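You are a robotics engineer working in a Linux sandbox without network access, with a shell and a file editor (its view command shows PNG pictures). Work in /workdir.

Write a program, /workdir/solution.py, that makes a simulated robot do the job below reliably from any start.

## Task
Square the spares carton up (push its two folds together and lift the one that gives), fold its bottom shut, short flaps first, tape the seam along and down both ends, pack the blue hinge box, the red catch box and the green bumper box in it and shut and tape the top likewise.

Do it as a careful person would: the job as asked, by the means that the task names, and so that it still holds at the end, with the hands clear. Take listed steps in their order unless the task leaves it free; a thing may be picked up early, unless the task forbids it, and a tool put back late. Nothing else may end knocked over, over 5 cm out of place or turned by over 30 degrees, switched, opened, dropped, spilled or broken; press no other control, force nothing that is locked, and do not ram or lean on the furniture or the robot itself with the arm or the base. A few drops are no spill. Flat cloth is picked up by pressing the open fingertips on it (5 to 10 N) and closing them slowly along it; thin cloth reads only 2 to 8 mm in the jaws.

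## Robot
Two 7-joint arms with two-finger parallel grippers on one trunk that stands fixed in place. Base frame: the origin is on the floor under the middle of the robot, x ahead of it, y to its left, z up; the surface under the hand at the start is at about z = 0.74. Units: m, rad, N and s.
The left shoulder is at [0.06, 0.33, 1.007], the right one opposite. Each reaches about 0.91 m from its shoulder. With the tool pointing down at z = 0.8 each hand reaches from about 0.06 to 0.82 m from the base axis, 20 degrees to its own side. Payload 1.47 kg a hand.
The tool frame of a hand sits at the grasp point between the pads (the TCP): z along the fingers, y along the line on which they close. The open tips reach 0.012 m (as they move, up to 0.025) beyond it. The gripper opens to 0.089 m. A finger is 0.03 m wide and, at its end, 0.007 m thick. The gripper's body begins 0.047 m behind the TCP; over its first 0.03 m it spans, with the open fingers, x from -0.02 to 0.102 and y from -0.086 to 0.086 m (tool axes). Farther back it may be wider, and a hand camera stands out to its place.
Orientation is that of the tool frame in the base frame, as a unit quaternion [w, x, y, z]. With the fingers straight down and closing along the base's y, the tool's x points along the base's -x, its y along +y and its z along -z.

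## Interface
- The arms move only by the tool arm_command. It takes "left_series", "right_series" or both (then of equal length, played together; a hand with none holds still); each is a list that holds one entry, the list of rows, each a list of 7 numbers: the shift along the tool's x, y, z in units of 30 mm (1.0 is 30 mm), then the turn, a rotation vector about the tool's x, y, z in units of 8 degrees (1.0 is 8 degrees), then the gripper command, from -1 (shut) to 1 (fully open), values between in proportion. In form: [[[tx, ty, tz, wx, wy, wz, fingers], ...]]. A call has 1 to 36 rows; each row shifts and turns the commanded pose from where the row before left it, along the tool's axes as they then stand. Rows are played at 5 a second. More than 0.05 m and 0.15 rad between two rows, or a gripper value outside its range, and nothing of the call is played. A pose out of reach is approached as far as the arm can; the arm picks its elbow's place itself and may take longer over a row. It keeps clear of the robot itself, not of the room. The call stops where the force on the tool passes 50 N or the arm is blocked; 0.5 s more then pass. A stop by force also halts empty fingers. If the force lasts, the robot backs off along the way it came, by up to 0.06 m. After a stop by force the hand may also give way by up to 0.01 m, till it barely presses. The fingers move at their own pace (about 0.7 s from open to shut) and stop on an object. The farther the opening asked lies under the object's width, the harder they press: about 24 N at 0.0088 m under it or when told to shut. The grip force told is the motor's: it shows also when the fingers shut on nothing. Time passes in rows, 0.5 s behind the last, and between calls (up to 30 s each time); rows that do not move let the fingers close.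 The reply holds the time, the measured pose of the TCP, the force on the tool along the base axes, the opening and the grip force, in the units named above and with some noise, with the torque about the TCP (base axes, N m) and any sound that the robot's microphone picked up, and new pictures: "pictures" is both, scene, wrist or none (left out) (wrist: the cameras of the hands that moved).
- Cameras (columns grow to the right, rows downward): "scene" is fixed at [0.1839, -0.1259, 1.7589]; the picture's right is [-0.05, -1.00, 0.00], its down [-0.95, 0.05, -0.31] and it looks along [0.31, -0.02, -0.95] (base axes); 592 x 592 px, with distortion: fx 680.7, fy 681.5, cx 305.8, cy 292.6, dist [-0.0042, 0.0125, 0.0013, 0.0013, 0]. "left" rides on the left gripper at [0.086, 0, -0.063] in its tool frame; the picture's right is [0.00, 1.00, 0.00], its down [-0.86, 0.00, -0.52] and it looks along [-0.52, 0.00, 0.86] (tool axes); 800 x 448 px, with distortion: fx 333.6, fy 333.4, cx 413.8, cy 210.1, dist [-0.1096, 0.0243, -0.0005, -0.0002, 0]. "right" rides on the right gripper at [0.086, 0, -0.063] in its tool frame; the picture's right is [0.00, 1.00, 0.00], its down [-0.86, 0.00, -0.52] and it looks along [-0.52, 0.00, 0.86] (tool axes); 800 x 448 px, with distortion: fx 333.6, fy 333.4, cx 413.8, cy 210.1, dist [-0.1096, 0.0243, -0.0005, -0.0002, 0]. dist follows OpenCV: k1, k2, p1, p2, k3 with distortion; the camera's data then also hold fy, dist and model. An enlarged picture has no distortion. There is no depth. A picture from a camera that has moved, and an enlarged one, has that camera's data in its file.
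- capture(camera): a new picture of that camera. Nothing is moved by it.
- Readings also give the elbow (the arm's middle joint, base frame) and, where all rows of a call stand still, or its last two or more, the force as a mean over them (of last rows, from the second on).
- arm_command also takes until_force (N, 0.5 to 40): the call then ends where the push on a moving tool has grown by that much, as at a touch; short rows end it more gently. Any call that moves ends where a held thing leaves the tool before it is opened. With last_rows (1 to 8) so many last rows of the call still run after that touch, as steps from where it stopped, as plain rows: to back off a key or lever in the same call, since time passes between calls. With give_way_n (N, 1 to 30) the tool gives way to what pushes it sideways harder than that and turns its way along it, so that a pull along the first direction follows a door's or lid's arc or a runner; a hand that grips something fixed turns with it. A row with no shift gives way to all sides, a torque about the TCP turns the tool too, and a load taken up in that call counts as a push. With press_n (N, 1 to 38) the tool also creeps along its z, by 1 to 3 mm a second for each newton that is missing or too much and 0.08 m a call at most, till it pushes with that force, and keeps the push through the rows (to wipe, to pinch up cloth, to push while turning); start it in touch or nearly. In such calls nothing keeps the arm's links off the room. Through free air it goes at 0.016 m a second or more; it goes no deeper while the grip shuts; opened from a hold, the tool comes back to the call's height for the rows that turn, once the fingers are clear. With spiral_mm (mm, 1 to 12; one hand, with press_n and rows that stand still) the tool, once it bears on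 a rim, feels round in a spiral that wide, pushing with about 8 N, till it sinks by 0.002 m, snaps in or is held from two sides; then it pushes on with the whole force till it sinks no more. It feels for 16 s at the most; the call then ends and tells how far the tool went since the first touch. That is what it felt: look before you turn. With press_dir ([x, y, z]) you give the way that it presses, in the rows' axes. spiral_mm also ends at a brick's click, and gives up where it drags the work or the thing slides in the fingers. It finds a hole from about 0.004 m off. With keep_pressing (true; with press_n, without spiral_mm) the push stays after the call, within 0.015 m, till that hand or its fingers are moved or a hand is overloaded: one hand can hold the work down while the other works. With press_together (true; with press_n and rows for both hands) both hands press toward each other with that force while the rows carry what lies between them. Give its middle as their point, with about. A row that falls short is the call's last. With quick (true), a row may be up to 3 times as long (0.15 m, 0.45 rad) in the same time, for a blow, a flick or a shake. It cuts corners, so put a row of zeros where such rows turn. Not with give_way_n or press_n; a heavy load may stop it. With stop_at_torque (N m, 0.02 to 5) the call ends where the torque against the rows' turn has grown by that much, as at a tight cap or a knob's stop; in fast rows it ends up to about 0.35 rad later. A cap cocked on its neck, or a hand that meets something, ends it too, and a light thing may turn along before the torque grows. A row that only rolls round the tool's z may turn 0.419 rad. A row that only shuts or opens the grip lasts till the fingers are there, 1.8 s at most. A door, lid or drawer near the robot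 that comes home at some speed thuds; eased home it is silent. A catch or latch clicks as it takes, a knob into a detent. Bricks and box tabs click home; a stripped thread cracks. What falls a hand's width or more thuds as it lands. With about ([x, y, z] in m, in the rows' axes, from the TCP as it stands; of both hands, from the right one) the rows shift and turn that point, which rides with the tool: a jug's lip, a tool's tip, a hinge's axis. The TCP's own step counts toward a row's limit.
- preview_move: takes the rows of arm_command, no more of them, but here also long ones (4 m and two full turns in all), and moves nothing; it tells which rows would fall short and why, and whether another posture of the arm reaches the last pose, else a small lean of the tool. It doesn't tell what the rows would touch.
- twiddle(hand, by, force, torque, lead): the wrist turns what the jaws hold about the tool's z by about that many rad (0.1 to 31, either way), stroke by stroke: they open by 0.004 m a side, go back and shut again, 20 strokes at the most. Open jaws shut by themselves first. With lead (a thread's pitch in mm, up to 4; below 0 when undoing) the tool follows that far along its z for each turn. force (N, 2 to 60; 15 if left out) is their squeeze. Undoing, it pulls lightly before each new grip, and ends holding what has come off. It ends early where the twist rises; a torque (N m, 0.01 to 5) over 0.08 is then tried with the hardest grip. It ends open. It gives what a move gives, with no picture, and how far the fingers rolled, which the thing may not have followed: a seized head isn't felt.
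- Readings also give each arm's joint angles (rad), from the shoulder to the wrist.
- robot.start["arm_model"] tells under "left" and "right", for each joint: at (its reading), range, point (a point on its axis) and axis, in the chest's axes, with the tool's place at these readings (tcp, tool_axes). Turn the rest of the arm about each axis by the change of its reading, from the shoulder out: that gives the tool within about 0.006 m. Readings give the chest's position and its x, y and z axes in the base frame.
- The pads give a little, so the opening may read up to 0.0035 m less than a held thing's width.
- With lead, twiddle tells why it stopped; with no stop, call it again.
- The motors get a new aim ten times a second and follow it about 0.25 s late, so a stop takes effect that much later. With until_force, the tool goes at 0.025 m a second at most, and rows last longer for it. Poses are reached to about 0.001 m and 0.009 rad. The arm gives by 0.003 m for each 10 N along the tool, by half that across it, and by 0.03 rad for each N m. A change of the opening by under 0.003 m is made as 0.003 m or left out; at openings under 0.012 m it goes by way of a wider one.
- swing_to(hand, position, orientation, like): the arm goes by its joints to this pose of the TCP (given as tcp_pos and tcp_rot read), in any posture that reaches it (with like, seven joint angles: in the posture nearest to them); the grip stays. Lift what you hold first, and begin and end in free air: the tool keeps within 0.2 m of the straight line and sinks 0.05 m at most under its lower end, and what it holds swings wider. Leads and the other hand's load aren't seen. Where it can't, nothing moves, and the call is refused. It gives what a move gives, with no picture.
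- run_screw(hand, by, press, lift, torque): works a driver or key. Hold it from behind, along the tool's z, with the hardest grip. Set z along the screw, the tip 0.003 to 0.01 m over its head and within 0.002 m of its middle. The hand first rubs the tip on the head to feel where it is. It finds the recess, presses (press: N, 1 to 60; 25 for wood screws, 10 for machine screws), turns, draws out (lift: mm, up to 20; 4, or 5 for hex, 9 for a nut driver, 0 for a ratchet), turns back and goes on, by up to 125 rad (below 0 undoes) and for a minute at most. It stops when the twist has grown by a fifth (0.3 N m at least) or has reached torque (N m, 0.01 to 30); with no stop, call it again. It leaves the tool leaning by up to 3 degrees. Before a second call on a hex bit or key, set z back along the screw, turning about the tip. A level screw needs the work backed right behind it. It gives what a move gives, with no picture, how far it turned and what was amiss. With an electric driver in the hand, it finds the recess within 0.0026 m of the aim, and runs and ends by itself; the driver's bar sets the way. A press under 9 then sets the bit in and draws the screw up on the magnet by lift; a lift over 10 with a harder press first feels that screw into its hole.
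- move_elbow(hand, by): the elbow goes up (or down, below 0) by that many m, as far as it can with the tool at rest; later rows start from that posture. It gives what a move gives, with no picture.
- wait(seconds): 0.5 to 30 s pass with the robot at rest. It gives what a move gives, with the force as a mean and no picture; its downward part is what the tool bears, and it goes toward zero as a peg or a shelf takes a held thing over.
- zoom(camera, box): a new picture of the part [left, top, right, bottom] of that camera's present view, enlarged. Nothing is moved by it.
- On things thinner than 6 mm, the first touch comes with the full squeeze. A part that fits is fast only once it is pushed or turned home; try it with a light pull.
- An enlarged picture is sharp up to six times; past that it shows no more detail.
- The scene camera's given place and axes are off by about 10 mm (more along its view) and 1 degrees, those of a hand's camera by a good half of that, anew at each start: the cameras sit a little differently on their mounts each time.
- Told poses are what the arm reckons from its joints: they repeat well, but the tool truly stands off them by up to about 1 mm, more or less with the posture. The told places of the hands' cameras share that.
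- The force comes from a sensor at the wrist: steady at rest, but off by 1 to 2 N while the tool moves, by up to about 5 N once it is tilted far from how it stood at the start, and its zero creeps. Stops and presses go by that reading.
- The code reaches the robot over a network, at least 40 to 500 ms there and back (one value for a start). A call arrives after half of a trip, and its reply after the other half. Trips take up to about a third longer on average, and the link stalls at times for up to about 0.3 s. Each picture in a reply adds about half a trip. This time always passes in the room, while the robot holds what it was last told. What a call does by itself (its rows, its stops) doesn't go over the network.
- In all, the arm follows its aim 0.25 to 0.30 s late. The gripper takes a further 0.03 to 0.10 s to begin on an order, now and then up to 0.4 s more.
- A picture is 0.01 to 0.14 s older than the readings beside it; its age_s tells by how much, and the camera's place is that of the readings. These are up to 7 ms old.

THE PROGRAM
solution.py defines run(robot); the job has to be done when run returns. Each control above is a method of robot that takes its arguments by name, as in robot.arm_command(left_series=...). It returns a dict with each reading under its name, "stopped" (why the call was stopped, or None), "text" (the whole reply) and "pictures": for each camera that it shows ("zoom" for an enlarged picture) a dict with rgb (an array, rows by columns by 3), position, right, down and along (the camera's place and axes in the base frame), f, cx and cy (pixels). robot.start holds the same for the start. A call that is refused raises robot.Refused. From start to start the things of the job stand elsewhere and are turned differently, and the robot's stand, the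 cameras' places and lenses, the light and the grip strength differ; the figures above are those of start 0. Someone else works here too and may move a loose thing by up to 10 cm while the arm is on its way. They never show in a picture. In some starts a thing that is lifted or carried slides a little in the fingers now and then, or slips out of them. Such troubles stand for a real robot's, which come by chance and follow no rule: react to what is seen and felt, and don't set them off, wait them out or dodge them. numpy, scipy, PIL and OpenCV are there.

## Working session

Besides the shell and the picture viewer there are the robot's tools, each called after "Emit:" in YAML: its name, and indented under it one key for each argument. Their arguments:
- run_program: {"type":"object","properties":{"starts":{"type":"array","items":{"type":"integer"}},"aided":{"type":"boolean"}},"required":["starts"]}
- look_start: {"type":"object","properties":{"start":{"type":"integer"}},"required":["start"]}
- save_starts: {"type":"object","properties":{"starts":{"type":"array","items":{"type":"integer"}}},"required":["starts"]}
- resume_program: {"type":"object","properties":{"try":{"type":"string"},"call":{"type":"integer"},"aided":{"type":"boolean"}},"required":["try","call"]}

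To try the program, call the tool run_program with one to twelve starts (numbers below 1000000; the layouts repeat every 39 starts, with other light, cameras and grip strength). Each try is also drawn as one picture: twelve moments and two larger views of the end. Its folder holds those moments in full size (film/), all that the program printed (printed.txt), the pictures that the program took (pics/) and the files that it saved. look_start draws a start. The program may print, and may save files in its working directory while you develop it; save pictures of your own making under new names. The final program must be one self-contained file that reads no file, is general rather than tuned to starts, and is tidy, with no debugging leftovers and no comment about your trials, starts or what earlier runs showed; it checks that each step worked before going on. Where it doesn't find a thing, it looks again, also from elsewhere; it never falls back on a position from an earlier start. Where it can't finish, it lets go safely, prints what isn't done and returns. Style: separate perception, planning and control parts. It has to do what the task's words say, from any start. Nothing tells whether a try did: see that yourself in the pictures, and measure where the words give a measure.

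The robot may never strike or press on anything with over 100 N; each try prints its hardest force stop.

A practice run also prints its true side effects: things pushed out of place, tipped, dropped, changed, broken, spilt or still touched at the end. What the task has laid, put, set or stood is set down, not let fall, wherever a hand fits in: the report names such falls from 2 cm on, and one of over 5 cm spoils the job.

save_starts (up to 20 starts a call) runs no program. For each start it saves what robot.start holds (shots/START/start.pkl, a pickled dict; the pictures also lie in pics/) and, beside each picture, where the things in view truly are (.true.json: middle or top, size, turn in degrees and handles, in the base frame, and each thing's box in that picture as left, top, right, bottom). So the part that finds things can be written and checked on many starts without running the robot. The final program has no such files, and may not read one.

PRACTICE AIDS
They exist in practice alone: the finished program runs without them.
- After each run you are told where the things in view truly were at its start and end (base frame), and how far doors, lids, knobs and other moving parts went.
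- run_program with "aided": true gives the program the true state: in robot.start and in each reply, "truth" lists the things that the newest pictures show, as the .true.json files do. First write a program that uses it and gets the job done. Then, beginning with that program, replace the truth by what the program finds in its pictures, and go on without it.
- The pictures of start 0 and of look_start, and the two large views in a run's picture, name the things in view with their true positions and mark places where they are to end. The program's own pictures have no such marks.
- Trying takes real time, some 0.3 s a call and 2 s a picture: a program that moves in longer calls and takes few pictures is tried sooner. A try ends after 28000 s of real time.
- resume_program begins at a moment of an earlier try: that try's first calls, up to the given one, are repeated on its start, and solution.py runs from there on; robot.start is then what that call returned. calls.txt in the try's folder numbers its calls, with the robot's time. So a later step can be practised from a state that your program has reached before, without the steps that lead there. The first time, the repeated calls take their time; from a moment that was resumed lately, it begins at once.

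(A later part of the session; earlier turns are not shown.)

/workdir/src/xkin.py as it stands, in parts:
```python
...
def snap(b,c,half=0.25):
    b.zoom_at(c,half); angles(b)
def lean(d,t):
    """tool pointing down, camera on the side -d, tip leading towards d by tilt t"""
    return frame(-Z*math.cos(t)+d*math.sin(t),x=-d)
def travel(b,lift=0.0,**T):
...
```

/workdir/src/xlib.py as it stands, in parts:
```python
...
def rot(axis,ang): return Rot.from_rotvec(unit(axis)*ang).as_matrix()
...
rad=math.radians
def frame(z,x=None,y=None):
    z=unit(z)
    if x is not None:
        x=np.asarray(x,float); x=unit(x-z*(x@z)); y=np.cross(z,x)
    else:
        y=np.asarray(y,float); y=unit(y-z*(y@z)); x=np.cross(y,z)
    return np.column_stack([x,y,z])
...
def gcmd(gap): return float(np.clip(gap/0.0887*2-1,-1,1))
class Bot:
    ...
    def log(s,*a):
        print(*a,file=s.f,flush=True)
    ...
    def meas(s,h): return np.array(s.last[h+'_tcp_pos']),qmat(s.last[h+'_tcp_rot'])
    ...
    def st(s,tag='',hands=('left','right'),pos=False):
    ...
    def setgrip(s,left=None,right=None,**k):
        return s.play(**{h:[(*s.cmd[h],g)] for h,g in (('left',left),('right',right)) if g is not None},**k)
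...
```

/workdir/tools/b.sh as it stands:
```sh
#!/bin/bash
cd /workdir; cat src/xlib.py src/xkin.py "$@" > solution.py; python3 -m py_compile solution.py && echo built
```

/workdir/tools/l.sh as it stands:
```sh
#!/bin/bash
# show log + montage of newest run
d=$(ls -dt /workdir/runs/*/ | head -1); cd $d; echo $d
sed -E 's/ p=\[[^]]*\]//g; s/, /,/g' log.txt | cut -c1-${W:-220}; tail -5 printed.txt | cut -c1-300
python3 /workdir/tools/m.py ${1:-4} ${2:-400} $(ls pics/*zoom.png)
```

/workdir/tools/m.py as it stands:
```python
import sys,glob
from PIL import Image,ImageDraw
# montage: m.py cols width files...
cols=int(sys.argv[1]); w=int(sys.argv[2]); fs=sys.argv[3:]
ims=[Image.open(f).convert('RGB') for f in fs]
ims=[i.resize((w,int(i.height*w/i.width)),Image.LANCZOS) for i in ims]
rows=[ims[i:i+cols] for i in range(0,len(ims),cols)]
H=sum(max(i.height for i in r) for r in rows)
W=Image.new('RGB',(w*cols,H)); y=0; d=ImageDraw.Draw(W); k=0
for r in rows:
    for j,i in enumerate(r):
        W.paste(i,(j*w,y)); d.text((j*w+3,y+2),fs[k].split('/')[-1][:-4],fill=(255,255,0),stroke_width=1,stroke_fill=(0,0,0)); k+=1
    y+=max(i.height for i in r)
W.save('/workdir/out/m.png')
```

View /workdir/out/m.png

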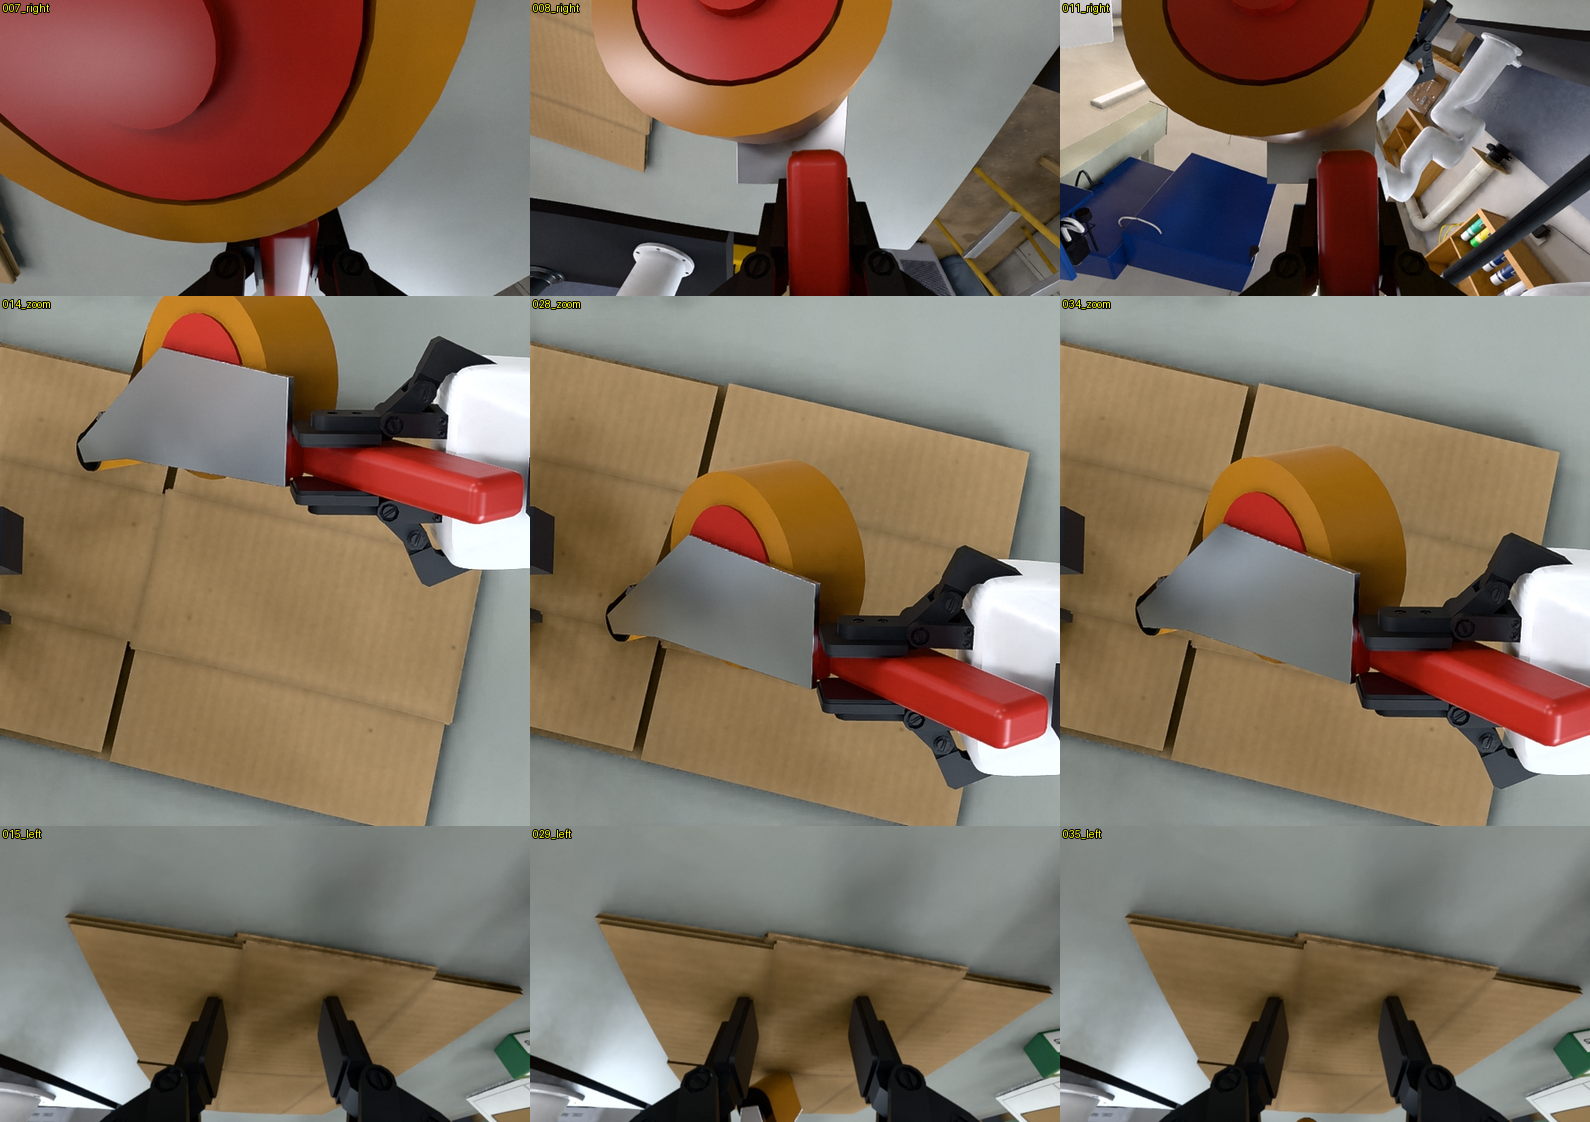

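```bash
cd /workdir
cat > exp/gun.py <<'E'
ROLLER=np.array([0.1415,-0.0505,0]); GRIP=np.array([-0.056,-0.017,0.004])
def gun_axes(d,phi):
    u=-Z*math.cos(phi)-d*math.sin(phi); v=-d*math.cos(phi)+Z*math.sin(phi); return np.c_[u,v,np.cross(u,v)]
def gun_tool(roller,G,beta):
    beta=rad(beta)
    return roller+G@(GRIP-ROLLER),frame(-G[:,2]*math.cos(beta)+G[:,0]*math.sin(beta),x=G[:,0])
def gunlog(b):
    t=b.T['red tape gun']; p,R=b.meas('right'); b.log('gun',t['centre'],t['yaw'],t['tilt'],t.get('handles'),np.round(R.T@(np.array(t['centre'])-p),4),np.round(R.T@(np.array(t['handles'][0])-p),4),b.last['right_moment'])
E
cat > exp/e4.py <<'E'
def go(b):
    b.B=np.eye(3)
    G=rot(Z,rad(12)); p,R=gun_tool(np.array([0.519,-0.529,0.769])+G@ROLLER,G,38)
    travel(b,right=(p+Z*.15,R,gcmd(.06)),left=([0.48,-0.055,0.85],lean(-Y,rad(10)),gcmd(.05)))
    b.go(right=(p,R),hold=1,v=.1); b.st('at')
    b.setgrip(right=-1); b.go(right=(None,None),hold=2,pictures='wrist'); b.st('grip'); gunlog(b)
    b.go(right=(p+Z*.1,R),v=.08,hold=3,pictures='wrist'); b.st('lift'); gunlog(b)
    b.go(right=[(p+Z*z,R) for z in (.15,.1,.15,.1)],v=.25,hold=3,pictures='wrist'); b.st('shake'); gunlog(b)
    d=-X; phi=rad(25); T=lambda x,z,phi=phi:gun_tool(np.array([x,-0.27,0.752+0.012+z]),gun_axes(d,phi),41)
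    travel(b,right=T(0.56,0.08),lift=.05); b.go(right=T(0.56,0.015),hold=3,pictures='wrist'); b.st('over'); gunlog(b)
    b.go(left=([0.48,-0.065,0.765],None),v=.05,hold=2); b.st('press')
    c=[0.5,-0.25,0.8]; snap(b,c,.16)
    for z in (0.004,0,-0.004,-0.008):
        b.go(right=T(0.56,z),v=.03,hold=3); b.st(z,['right'])
    for x in (0.55,0.54,0.52,0.49,0.46):
        b.go(right=T(x,z),v=.03,hold=3); b.st(x,['right'])
    snap(b,c,.16)
    for z in (0.0,0.01,0.03):
        b.go(right=T(x,z),v=.03,hold=3); b.st(z,['right'])
    snap(b,c,.16); gunlog(b)
E
tools/b.sh exp/gun.py exp/e4.py
```

```text
built
```

Emit:
run_program:
  starts: [9]
  aided: true

```text
start 9: the program ran to its end; ended at 55 s after 25 calls; force stops 0; side effects: spares carton left is still touched; spares carton left bottom is still touched; spares tape gun is still touched; picture: runs/013_start9/film.png
truly, at the start (base frame, m): spares carton middle [0.493, -0.142, 0.742], turned -103.0 degrees; blue hinge box middle [0.655, -0.009, 0.758], turned 171.0 degrees; spares carton inside top [0.449, -0.133, 0.813], turned -103.0 degrees; red catch box middle [0.554, 0.225, 0.759], turned 161.0 degrees; green bumper box middle [0.719, -0.149, 0.754], turned -158.0 degrees; spares carton back top flap middle [0.546, -0.298, 0.751], turned to 0.0 degrees (shut 90.0, open 0.0); spares carton back wall middle [0.462, -0.279, 0.751], turned to 178.0 degrees (shut 90.0, open 0.0); spares carton back bottom flap middle [0.378, -0.26, 0.751], turned to 0.0 degrees (shut 90.0, open 0.0); red tape gun middle [0.519, -0.529, 0.769], turned 12.0 degrees; spares carton front top flap middle [0.577, -0.161, 0.742], turned to 0.0 degrees (shut 90.0, open 0.0); spares carton left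 top flap middle [0.58, -0.131, 0.748], turned to 0.0 degrees (shut 90.0, open 0.0); spares carton left wall middle [0.5, -0.113, 0.748], turned to 2.0 degrees (shut 90.0, open 0.0); spares carton front bottom flap middle [0.409, -0.123, 0.742], turned to 0.0 degrees (shut 90.0, open 0.0); spares carton left bottom flap middle [0.419, -0.095, 0.748], turned to 0.0 degrees (shut 90.0, open 0.0)
truly, at the end (base frame, m): spares carton middle [0.494, -0.144, 0.742], turned -103.0 degrees; blue hinge box middle [0.655, -0.009, 0.758], turned 171.0 degrees; spares carton inside top [0.451, -0.134, 0.813], turned -103.0 degrees; red catch box middle [0.554, 0.225, 0.759], turned 161.0 degrees; green bumper box middle [0.719, -0.149, 0.754], turned -158.0 degrees; spares carton left wall middle [0.501, -0.115, 0.748], turned to 2.0 degrees (shut 90.0, open 0.0); spares carton left bottom flap middle [0.42, -0.097, 0.748], turned to 0.2 degrees (shut 90.0, open 0.0); red tape gun middle [0.447, -0.274, 0.945], turned -6.0 degrees; spares carton front bottom flap middle [0.41, -0.125, 0.742], turned to 0.1 degrees (shut 90.0, open 0.0); spares carton left top flap middle [0.581, -0.133, 0.748], turned to 0.0 degrees (shut 90.0, open 0.0); spares carton front top flap middle [0.578, -0.163, 0.742], turned to 0.0 degrees (shut 90.0, open 0.0); spares carton back wall middle [0.463, -0.281, 0.751], turned to 178.0 degrees (shut 90.0, open 0.0); spares carton back bottom flap middle [0.379, -0.262, 0.751], turned to 0.0 degrees (shut 90.0, open 0.0); spares carton back top flap middle [0.548, -0.3, 0.75], turned to 0.5 degrees (shut 90.0, open 0.0); leaflet middle [0.906, -0.177, 0.873], turned -90.0 degrees
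truly, parts that move: spares carton back top flap turns from 90 (shut) to 0 (open) degrees: 0 at the start, 0 to 0.7 on the way, 0.5 at the end; spares carton back wall turns from 90 (shut) to 0 (open) degrees: 178 at the start, 178 to 178 on the way, 178 at the end; spares carton back bottom flap turns from 90 (shut) to 0 (open) degrees: 0 at the start, 0 to 0 on the way, 0 at the end; spares carton front top flap turns from 90 (shut) to 0 (open) degrees: 0 at the start, 0 to 0 on the way, 0 at the end; spares carton left top flap turns from 90 (shut) to 0 (open) degrees: 0 at the start, 0 to 0 on the way, 0 at the end; spares carton left wall turns from 90 (shut) to 0 (open) degrees: 2 at the start, 2 to 2 on the way, 2 at the end; spares carton front bottom flap turns from 90 (shut) to 0 (open) degrees: 0 at the start, 0 to 0.1 on the way, 0.1 at the end; spares carton left bottom flap turns from 90 (shut) to 0 (open) degrees: 0 at the start, 0 to 0.3 on the way, 0.2 at the end
```

```bash
/workdir/tools/l.sh 4 400 | grep -v 'lew='; cd $(ls -dt /workdir/runs/*/ | head -1); python3 ../../tools/m.py 3 450 $(ls pics/*right.png | sed -n '2p;3p;5p') pics/*zoom.png
```

```text
/workdir/runs/013_start9/
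[3] at |l F 0.5,0.2,-1.0 |r F -0.1,-0.1,0.1
[5] grip |l F 0.3,0.1,-0.8 |r F -0.3,-0.2,-0.1 g21.8
gun [0.519,-0.529,0.769] 12.0 0 [[0.431,-0.565,0.769]] [ 0.0417 -0.0165  0.0369] [-0.0323  0.0001 -0.0204] [0.04,0.27,0.03]
[6] lift |l F 0.4,0.2,-0.7 |r F 0.2,0.1,-4.0 g21.8
gun [0.519,-0.529,0.869] 12.0 0 [[0.431,-0.565,0.869]] [ 0.0415 -0.0169  0.0369] [-0.0325 -0.0001 -0.0203] [-0.16,0.34,-0.01]
[7] shake |l F 0.3,0.5,-0.9 |r F 0.1,0.0,-4.1 g21.8
gun [0.519,-0.529,0.87] 12.0 0 [[0.432,-0.565,0.87]] [ 0.0408 -0.0171  0.0371] [-0.032  -0.0002 -0.0201] [-0.14,0.33,0.0]
[9] over |l F 0.5,0.1,-0.9 |r F 0.1,0.1,-3.9 g21.8
gun [0.546,-0.274,0.929] -8.0 87 [[0.491,-0.269,1.006]] [ 0.0417 -0.017   0.0366] [-0.0318  0.0001 -0.0208] [-0.02,0.24,0.08]
[10] press |l e2,0,7 F -1.9,3.7,12.3 |r F 0.1,-0.2,-4.0 g21.8
[12] 0.004 |r F 0.0,-0.1,-4.0 g21.8
[13] 0 |r F -0.1,0.0,-4.0 g21.8
[14] -0.004 |r e1,-0,3 F -0.2,0.0,3.0 g21.8
[15] -0.008 |r e2,-1,6 F -1.1,0.1,8.8 g21.8
[16] 0.55 |r e2,-2,5 F 1.1,0.0,6.5 g21.8
[17] 0.54 |r e3,-1,6 F 1.0,-0.1,6.3 g21.8
[18] 0.52 |r e3,-2,6 F 1.1,-0.2,5.5 g21.8
[19] 0.49 |r e2,-2,6 F 0.8,-0.6,6.1 g21.8
[20] 0.46 |r e2,-2,6 F 1.0,-0.4,5.9 g21.8
[22] 0.0 |r F 0.2,-0.2,-4.1 g21.8
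[23] 0.01 |r F -0.1,-0.3,-4.2 g21.8
[24] 0.03 |r F 0.2,0.0,-4.0 g21.8
gun [0.447,-0.274,0.945] -6.0 88 [[0.392,-0.269,1.022]] [ 0.0415 -0.0175  0.0366] [-0.0321 -0.0001 -0.0205] [-0.03,0.24,0.1]
```

View /workdir/out/m.png

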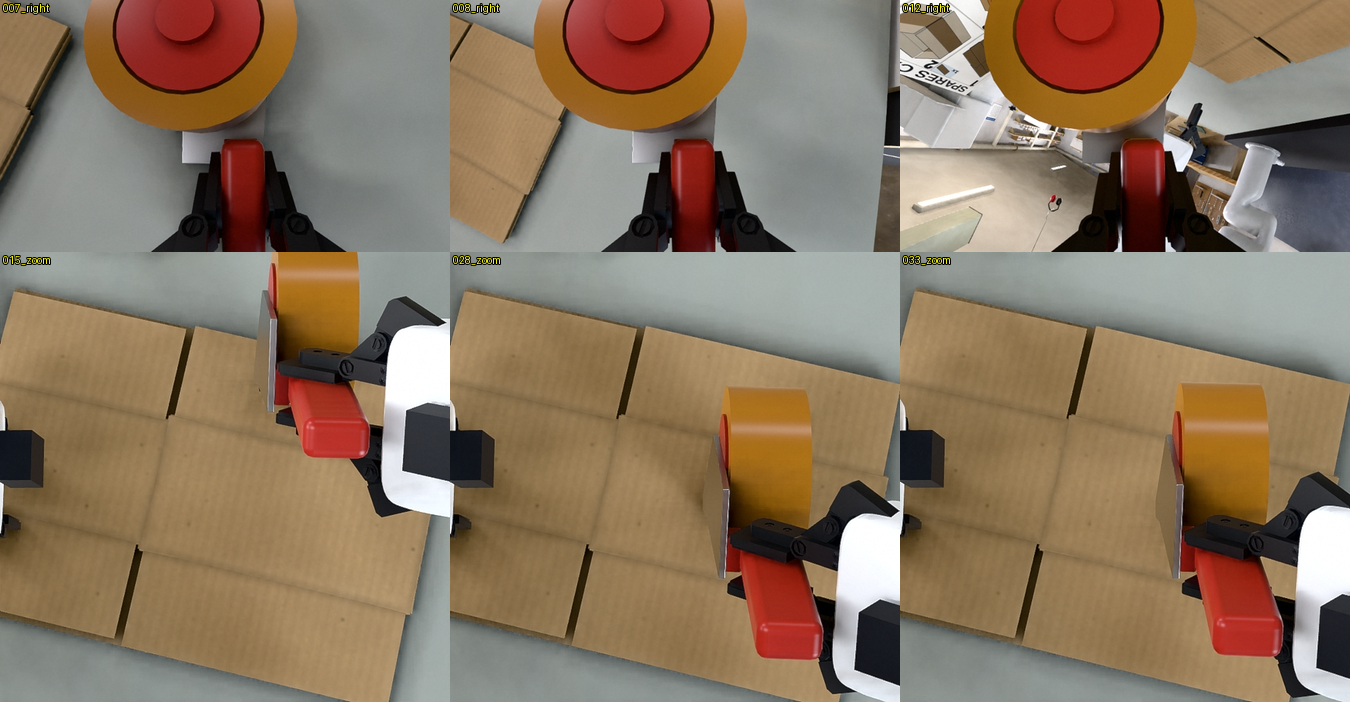

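```bash
cd /workdir
cat > exp/e4.py <<'E'
def go(b):
    b.B=np.eye(3)
    d=-X; T=lambda x,z,phi:gun_tool(np.array([x,-0.25,0.7515+0.012+z]),gun_axes(d,rad(phi)),38)
    c=[0.5,-0.25,0.8]
    b.go(left=([0.48,-0.065,0.765],None))
    for phi in (25,0,-30):
        b.log('phi',phi)
        b.go(right=T(0.54,0.015,phi),hold=1)
        for z in (0,-0.003,-0.007):
            b.go(right=T(0.54,z,phi),v=.03,hold=3); b.st(z,['right'])
        b.log(b.last['right_moment'])
        for x in (0.53,0.51,0.48):
            b.go(right=T(x,z,phi),v=.03,hold=3); b.st(x,['right'])
        b.go(right=T(x,0.015,phi),v=.03,hold=3); b.st('up',['right'])
        b.go(right=T(x-.03,0.015,phi),v=.03,hold=3); b.st('on',['right'])
        snap(b,c,.16); gunlog(b)
        if b.last['right_ft_force'][0]>1.2: break
E
tools/b.sh exp/gun.py exp/e4.py
```

```text
built
```

Emit:
resume_program:
  try: "013_start9"
  call: 10
  aided: true

```text
start 9: the program ran to its end; ended at 89 s after 32 calls; force stops 0; side effects: spares carton left is still touched; spares carton left bottom is still touched; spares tape gun is still touched; picture: runs/014_start9/film.png
truly, at the start (base frame, m): spares carton middle [0.493, -0.142, 0.742], turned -103.0 degrees; blue hinge box middle [0.655, -0.009, 0.758], turned 171.0 degrees; spares carton inside top [0.449, -0.133, 0.813], turned -103.0 degrees; red catch box middle [0.554, 0.225, 0.759], turned 161.0 degrees; green bumper box middle [0.719, -0.149, 0.754], turned -158.0 degrees; spares carton back top flap middle [0.546, -0.298, 0.751], turned to 0.0 degrees (shut 90.0, open 0.0); spares carton back wall middle [0.462, -0.279, 0.751], turned to 178.0 degrees (shut 90.0, open 0.0); spares carton back bottom flap middle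 [0.378, -0.26, 0.751], turned to 0.0 degrees (shut 90.0, open 0.0); red tape gun middle [0.519, -0.529, 0.769], turned 12.0 degrees; spares carton front top flap middle [0.577, -0.161, 0.742], turned to 0.0 degrees (shut 90.0, open 0.0); spares carton left top flap middle [0.58, -0.131, 0.748], turned to 0.0 degrees (shut 90.0, open 0.0); spares carton left wall middle [0.5, -0.113, 0.748], turned to 2.0 degrees (shut 90.0, open 0.0); spares carton front bottom flap middle [0.409, -0.123, 0.742], turned to 0.0 degrees (shut 90.0, open 0.0); spares carton left bottom flap middle [0.419, -0.095, 0.748], turned to 0.0 degrees (shut 90.0, open 0.0)
truly, at the end (base frame, m): spares carton middle [0.495, -0.146, 0.742], turned -103.0 degrees; blue hinge box middle [0.655, -0.009, 0.758], turned 171.0 degrees; spares carton inside top [0.452, -0.136, 0.813], turned -103.0 degrees; red catch box middle [0.554, 0.225, 0.759], turned 161.0 degrees; green bumper box middle [0.719, -0.149, 0.754], turned -158.0 degrees; spares carton left wall middle [0.502, -0.116, 0.748], turned to 2.0 degrees (shut 90.0, open 0.0); spares carton left bottom flap middle [0.422, -0.098, 0.748], turned to 0.2 degrees (shut 90.0, open 0.0); red tape gun middle [0.566, -0.251, 0.876], turned 180.0 degrees; spares carton front bottom flap middle [0.411, -0.126, 0.742], turned to 0.1 degrees (shut 90.0, open 0.0); spares carton left top flap middle [0.583, -0.135, 0.748], turned to 0.0 degrees (shut 90.0, open 0.0); spares carton front top flap middle [0.58, -0.165, 0.742], turned to 0.1 degrees (shut 90.0, open 0.0); spares carton back top flap middle [0.548, -0.301, 0.75], turned to 0.5 degrees (shut 90.0, open 0.0); spares carton back wall middle [0.464, -0.282, 0.751], turned to 178.0 degrees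 (shut 90.0, open 0.0); spares carton back bottom flap middle [0.38, -0.263, 0.751], turned to 0.0 degrees (shut 90.0, open 0.0); leaflet middle [0.906, -0.177, 0.873], turned -90.0 degrees
truly, parts that move: spares carton back top flap turns from 90 (shut) to 0 (open) degrees: 0 at the start, 0 to 0.6 on the way, 0.5 at the end; spares carton back wall turns from 90 (shut) to 0 (open) degrees: 178 at the start, 178 to 178 on the way, 178 at the end; spares carton back bottom flap turns from 90 (shut) to 0 (open) degrees: 0 at the start, 0 to 0 on the way, 0 at the end; spares carton front top flap turns from 90 (shut) to 0 (open) degrees: 0 at the start, 0 to 0.1 on the way, 0.1 at the end; spares carton left top flap turns from 90 (shut) to 0 (open) degrees: 0 at the start, 0 to 0 on the way, 0 at the end; spares carton left wall turns from 90 (shut) to 0 (open) degrees: 2 at the start, 2 to 2 on the way, 2 at the end; spares carton front bottom flap turns from 90 (shut) to 0 (open) degrees: 0 at the start, 0 to 0.1 on the way, 0.1 at the end; spares carton left bottom flap turns from 90 (shut) to 0 (open) degrees: 0 at the start, 0 to 0.3 on the way, 0.2 at the end
```

```bash
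/workdir/tools/l.sh 3 400 | grep -v 'lew='
```

```text
/workdir/runs/014_start9/
phi 25
[4] 0 |r F 0.0,-0.2,-3.0 g21.8
[5] -0.003 |r e1,0,3 F 0.1,0.5,2.6 g21.8
[6] -0.007 |r e1,-1,6 F -0.9,0.2,9.1 g21.8
[0.04,-0.29,0.1]
[7] 0.53 |r e3,-1,5 F 1.3,-0.3,5.9 g21.8
[8] 0.51 |r e2,-1,5 F 1.3,0.0,5.9 g21.8
[9] 0.48 |r e3,-1,5 F 1.2,-0.2,6.1 g21.8
[10] up |r F -0.1,-0.2,-4.1 g21.8
[11] on |r F 0.0,-0.1,-4.0 g21.8
gun [0.437,-0.251,0.93] 0.0 90 [[0.382,-0.251,1.007]] [ 0.0417 -0.0177  0.0365] [-0.0317 -0.0003 -0.0206] [-0.01,0.22,0.09]
phi 0
[14] 0 |r F 0.0,-0.2,-3.6 g21.8
[15] -0.003 |r e1,0,3 F 0.8,0.1,2.7 g21.8
[16] -0.007 |r e2,-1,7 F 1.0,-0.1,9.1 g21.8
[0.0,0.36,0.1]
[17] 0.53 |r e3,-1,7 F 1.7,-0.1,9.3 g21.8
[18] 0.51 |r e3,-1,7 F 1.7,-0.2,10.0 g21.8
[19] 0.48 |r e3,-1,7 F 1.5,-0.1,10.2 g21.8
[20] up |r F 0.2,-0.3,-4.2 g21.8
[21] on |r F 0.0,0.0,-4.0 g21.8
gun [0.502,-0.25,0.921] -180.0 90 [[0.485,-0.251,1.015]] [ 0.0416 -0.0178  0.0372] [-0.032  -0.0005 -0.0212] [-0.04,0.08,0.08]
phi -30
[24] 0 |r F -0.1,-0.1,-4.1 g21.8
[25] -0.003 |r F 0.4,-0.2,-0.6 g21.8
[26] -0.007 |r e-0,0,3 F 0.7,0.4,3.5 g21.8
[0.02,0.75,0.06]
[27] 0.53 |r e-0,0,3 F 0.6,0.2,3.2 g21.8
[28] 0.51 |r e0,0,3 F 0.8,0.1,3.1 g21.8
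[29] 0.48 |r e1,-0,2 F 0.7,0.0,3.2 g21.8
[30] up |r F -0.1,-0.1,-4.3 g21.8
[31] on |r F 0.0,0.1,-4.3 g21.8
gun [0.566,-0.251,0.876] 180.0 90 [[0.599,-0.251,0.966]] [ 0.0418 -0.0173  0.0371] [-0.0327 -0.0006 -0.0209] [0.01,-0.09,0.1]
```

View /workdir/out/m.png

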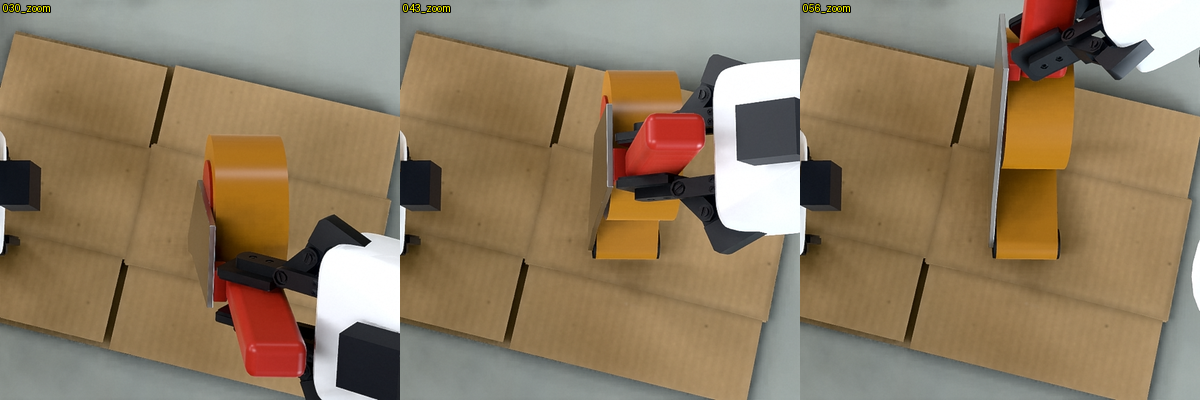

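```bash
cd /workdir
cat > exp/e4.py <<'E'
def go(b):
    b.B=np.eye(3)
    d=-np.array([0.974,-0.225,0]); c0=np.array([0.502,-0.116,0.7495+0.012])
    T=lambda x,z,phi:gun_tool(c0+d*x+Z*z,gun_axes(d,rad(phi)),38)
    b.go(left=[([0.48,-0.065,0.9],None),([0.45,0.25,0.95],None)])
    for phi,x0 in ((25,0.0),(-20,-0.05)):
        b.log('phi',phi)
        b.go(right=T(x0,0.015,phi),hold=1)
        for z in (0,-0.003,-0.006):
            b.go(right=T(x0,z,phi),v=.03,hold=3); b.st(z,['right'])
        for x in (0.01,0.03,0.05,0.08):
            b.go(right=T(x0+x,z,phi),v=.03,hold=3); b.st(x,['right'])
        b.go(right=T(x0+x,0.015,phi),v=.03,hold=3); b.st('up',['right'])
        b.go(right=T(x0+x+.05,0.015,phi),v=.03,hold=3); b.st('on',['right'])
        snap(b,c0+Z*.03,.16)
        if b.last['right_ft_force'][0]>1.2: break
E
tools/b.sh exp/gun.py exp/e4.py
```

```text
built
```

Emit:
resume_program:
  try: "013_start9"
  call: 10
  aided: true

```text
start 9: the program ran to its end; ended at 79 s after 24 calls; force stops 0; side effects: spares tape gun is still touched; picture: runs/015_start9/film.png
truly, at the start (base frame, m): spares carton middle [0.493, -0.142, 0.742], turned -103.0 degrees; blue hinge box middle [0.655, -0.009, 0.758], turned 171.0 degrees; spares carton inside top [0.449, -0.133, 0.813], turned -103.0 degrees; red catch box middle [0.554, 0.225, 0.759], turned 161.0 degrees; green bumper box middle [0.719, -0.149, 0.754], turned -158.0 degrees; spares carton back top flap middle [0.546, -0.298, 0.751], turned to 0.0 degrees (shut 90.0, open 0.0); spares carton back wall middle [0.462, -0.279, 0.751], turned to 178.0 degrees (shut 90.0, open 0.0); spares carton back bottom flap middle [0.378, -0.26, 0.751], turned to 0.0 degrees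 (shut 90.0, open 0.0); red tape gun middle [0.519, -0.529, 0.769], turned 12.0 degrees; spares carton front top flap middle [0.577, -0.161, 0.742], turned to 0.0 degrees (shut 90.0, open 0.0); spares carton left top flap middle [0.58, -0.131, 0.748], turned to 0.0 degrees (shut 90.0, open 0.0); spares carton left wall middle [0.5, -0.113, 0.748], turned to 2.0 degrees (shut 90.0, open 0.0); spares carton front bottom flap middle [0.409, -0.123, 0.742], turned to 0.0 degrees (shut 90.0, open 0.0); spares carton left bottom flap middle [0.419, -0.095, 0.748], turned to 0.0 degrees (shut 90.0, open 0.0)
truly, at the end (base frame, m): spares carton middle [0.494, -0.144, 0.742], turned -103.0 degrees; blue hinge box middle [0.655, -0.009, 0.758], turned 171.0 degrees; spares carton inside top [0.45, -0.134, 0.813], turned -103.0 degrees; red catch box middle [0.554, 0.225, 0.759], turned 161.0 degrees; green bumper box middle [0.719, -0.149, 0.754], turned -158.0 degrees; red tape gun middle [0.519, -0.119, 0.892], turned 167.0 degrees; spares carton left wall middle [0.5, -0.114, 0.748], turned to 2.0 degrees (shut 90.0, open 0.0); spares carton left top flap middle [0.581, -0.132, 0.748], turned to 0.3 degrees (shut 90.0, open 0.0); spares carton front top flap middle [0.578, -0.162, 0.742], turned to 0.1 degrees (shut 90.0, open 0.0); spares carton left bottom flap middle [0.42, -0.096, 0.748], turned to 0.3 degrees (shut 90.0, open 0.0); spares carton front bottom flap middle [0.409, -0.125, 0.742], turned to 0.0 degrees (shut 90.0, open 0.0); spares carton back wall middle [0.463, -0.28, 0.751], turned to 178.0 degrees (shut 90.0, open 0.0); spares carton back top flap middle [0.548, -0.299, 0.751], turned to 0.0 degrees (shut 90.0, open 0.0); spares carton back bottom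 flap middle [0.379, -0.261, 0.751], turned to 0.0 degrees (shut 90.0, open 0.0); leaflet middle [0.906, -0.177, 0.873], turned -90.0 degrees
truly, parts that move: spares carton back top flap turns from 90 (shut) to 0 (open) degrees: 0 at the start, 0 to 0 on the way, 0 at the end; spares carton back wall turns from 90 (shut) to 0 (open) degrees: 178 at the start, 178 to 178 on the way, 178 at the end; spares carton back bottom flap turns from 90 (shut) to 0 (open) degrees: 0 at the start, 0 to 0 on the way, 0 at the end; spares carton front top flap turns from 90 (shut) to 0 (open) degrees: 0 at the start, 0 to 0.1 on the way, 0.1 at the end; spares carton left top flap turns from 90 (shut) to 0 (open) degrees: 0 at the start, 0 to 0.3 on the way, 0.3 at the end; spares carton left wall turns from 90 (shut) to 0 (open) degrees: 2 at the start, 2 to 2 on the way, 2 at the end; spares carton front bottom flap turns from 90 (shut) to 0 (open) degrees: 0 at the start, 0 to 0 on the way, 0 at the end; spares carton left bottom flap turns from 90 (shut) to 0 (open) degrees: 0 at the start, 0 to 0.4 on the way, 0.3 at the end
```

```bash
/workdir/tools/l.sh 2 500 | cut -c1-70
```

```text
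/workdir/runs/015_start9/
phi 25
[4] 0 |r F 0.2,0.1,-3.0 g21.8
[5] -0.003 |r e0,0,3 F -0.5,0.3,3.1 g21.8
[6] -0.006 |r e1,1,5 F -0.5,0.3,6.3 g21.8
[7] 0.01 |r e2,0,5 F 1.0,-0.2,4.9 g21.8
[8] 0.03 |r e1,0,5 F 1.0,-0.1,4.9 g21.8
[9] 0.05 |r e2,0,5 F 0.9,-0.1,3.9 g21.8
[10] 0.08 |r e1,-0,5 F 0.9,-0.3,3.7 g21.8
[11] up |r F 0.2,0.0,-4.1 g21.8
[12] on |r F 0.0,-0.2,-4.0 g21.8
        C[0.494,-0.144,0.742] y-103.0 t0 lebf=0 frbf=0 lew=2 babf=0 ba
phi -20
[15] 0 |r F 0.1,0.0,-2.7 g21.8
[16] -0.003 |r F 0.6,-0.3,2.9 g21.8
[17] -0.006 |r e1,-0,3 F 1.3,-0.2,6.1 g21.8
[18] 0.01 |r e1,0,3 F 1.2,0.0,5.8 g21.8
[19] 0.03 |r e1,1,3 F 1.1,-0.1,5.7 g21.8
[20] 0.05 |r e1,1,3 F 0.9,0.0,5.7 g21.8
[21] 0.08 |r e2,1,3 F 1.3,-0.2,5.8 g21.8
[22] up |r F -0.1,0.0,-4.2 g21.8
[23] on |r F 0.1,-0.2,-4.2 g21.8
        C[0.494,-0.144,0.742] y-103.0 t0 lew=2 letf=0 frtf=0 lebf=0 fr
```

View /workdir/out/m.png

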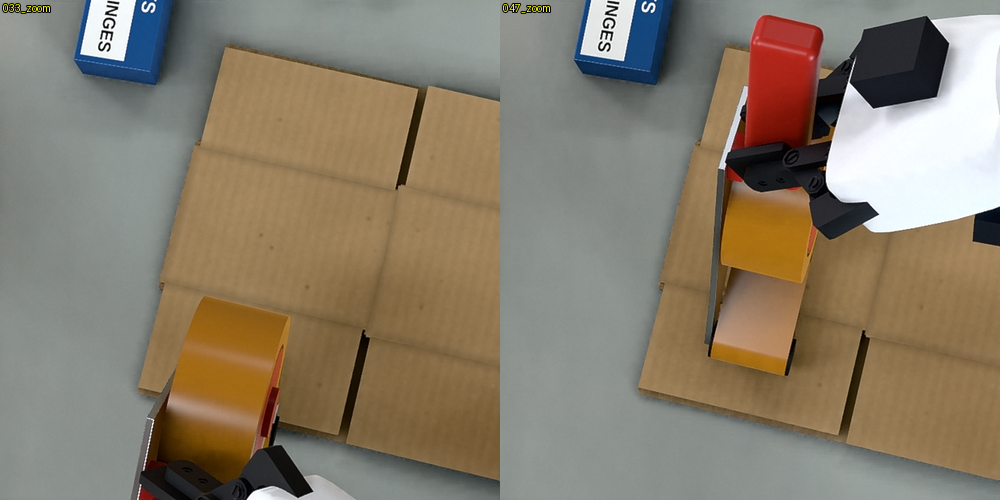

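```bash
cd /workdir; ls; wc -l src/*.py exp/*.py
```

```text
__pycache__
exp
out
pics
runs
shots
solution.py
src
start0
tools
   96 src/xkin.py
  115 src/xlib.py
    7 exp/c1.py
   27 exp/e1.py
   20 exp/e2.py
   12 exp/e3.py
   16 exp/e4.py
    8 exp/gun.py
  301 total
```

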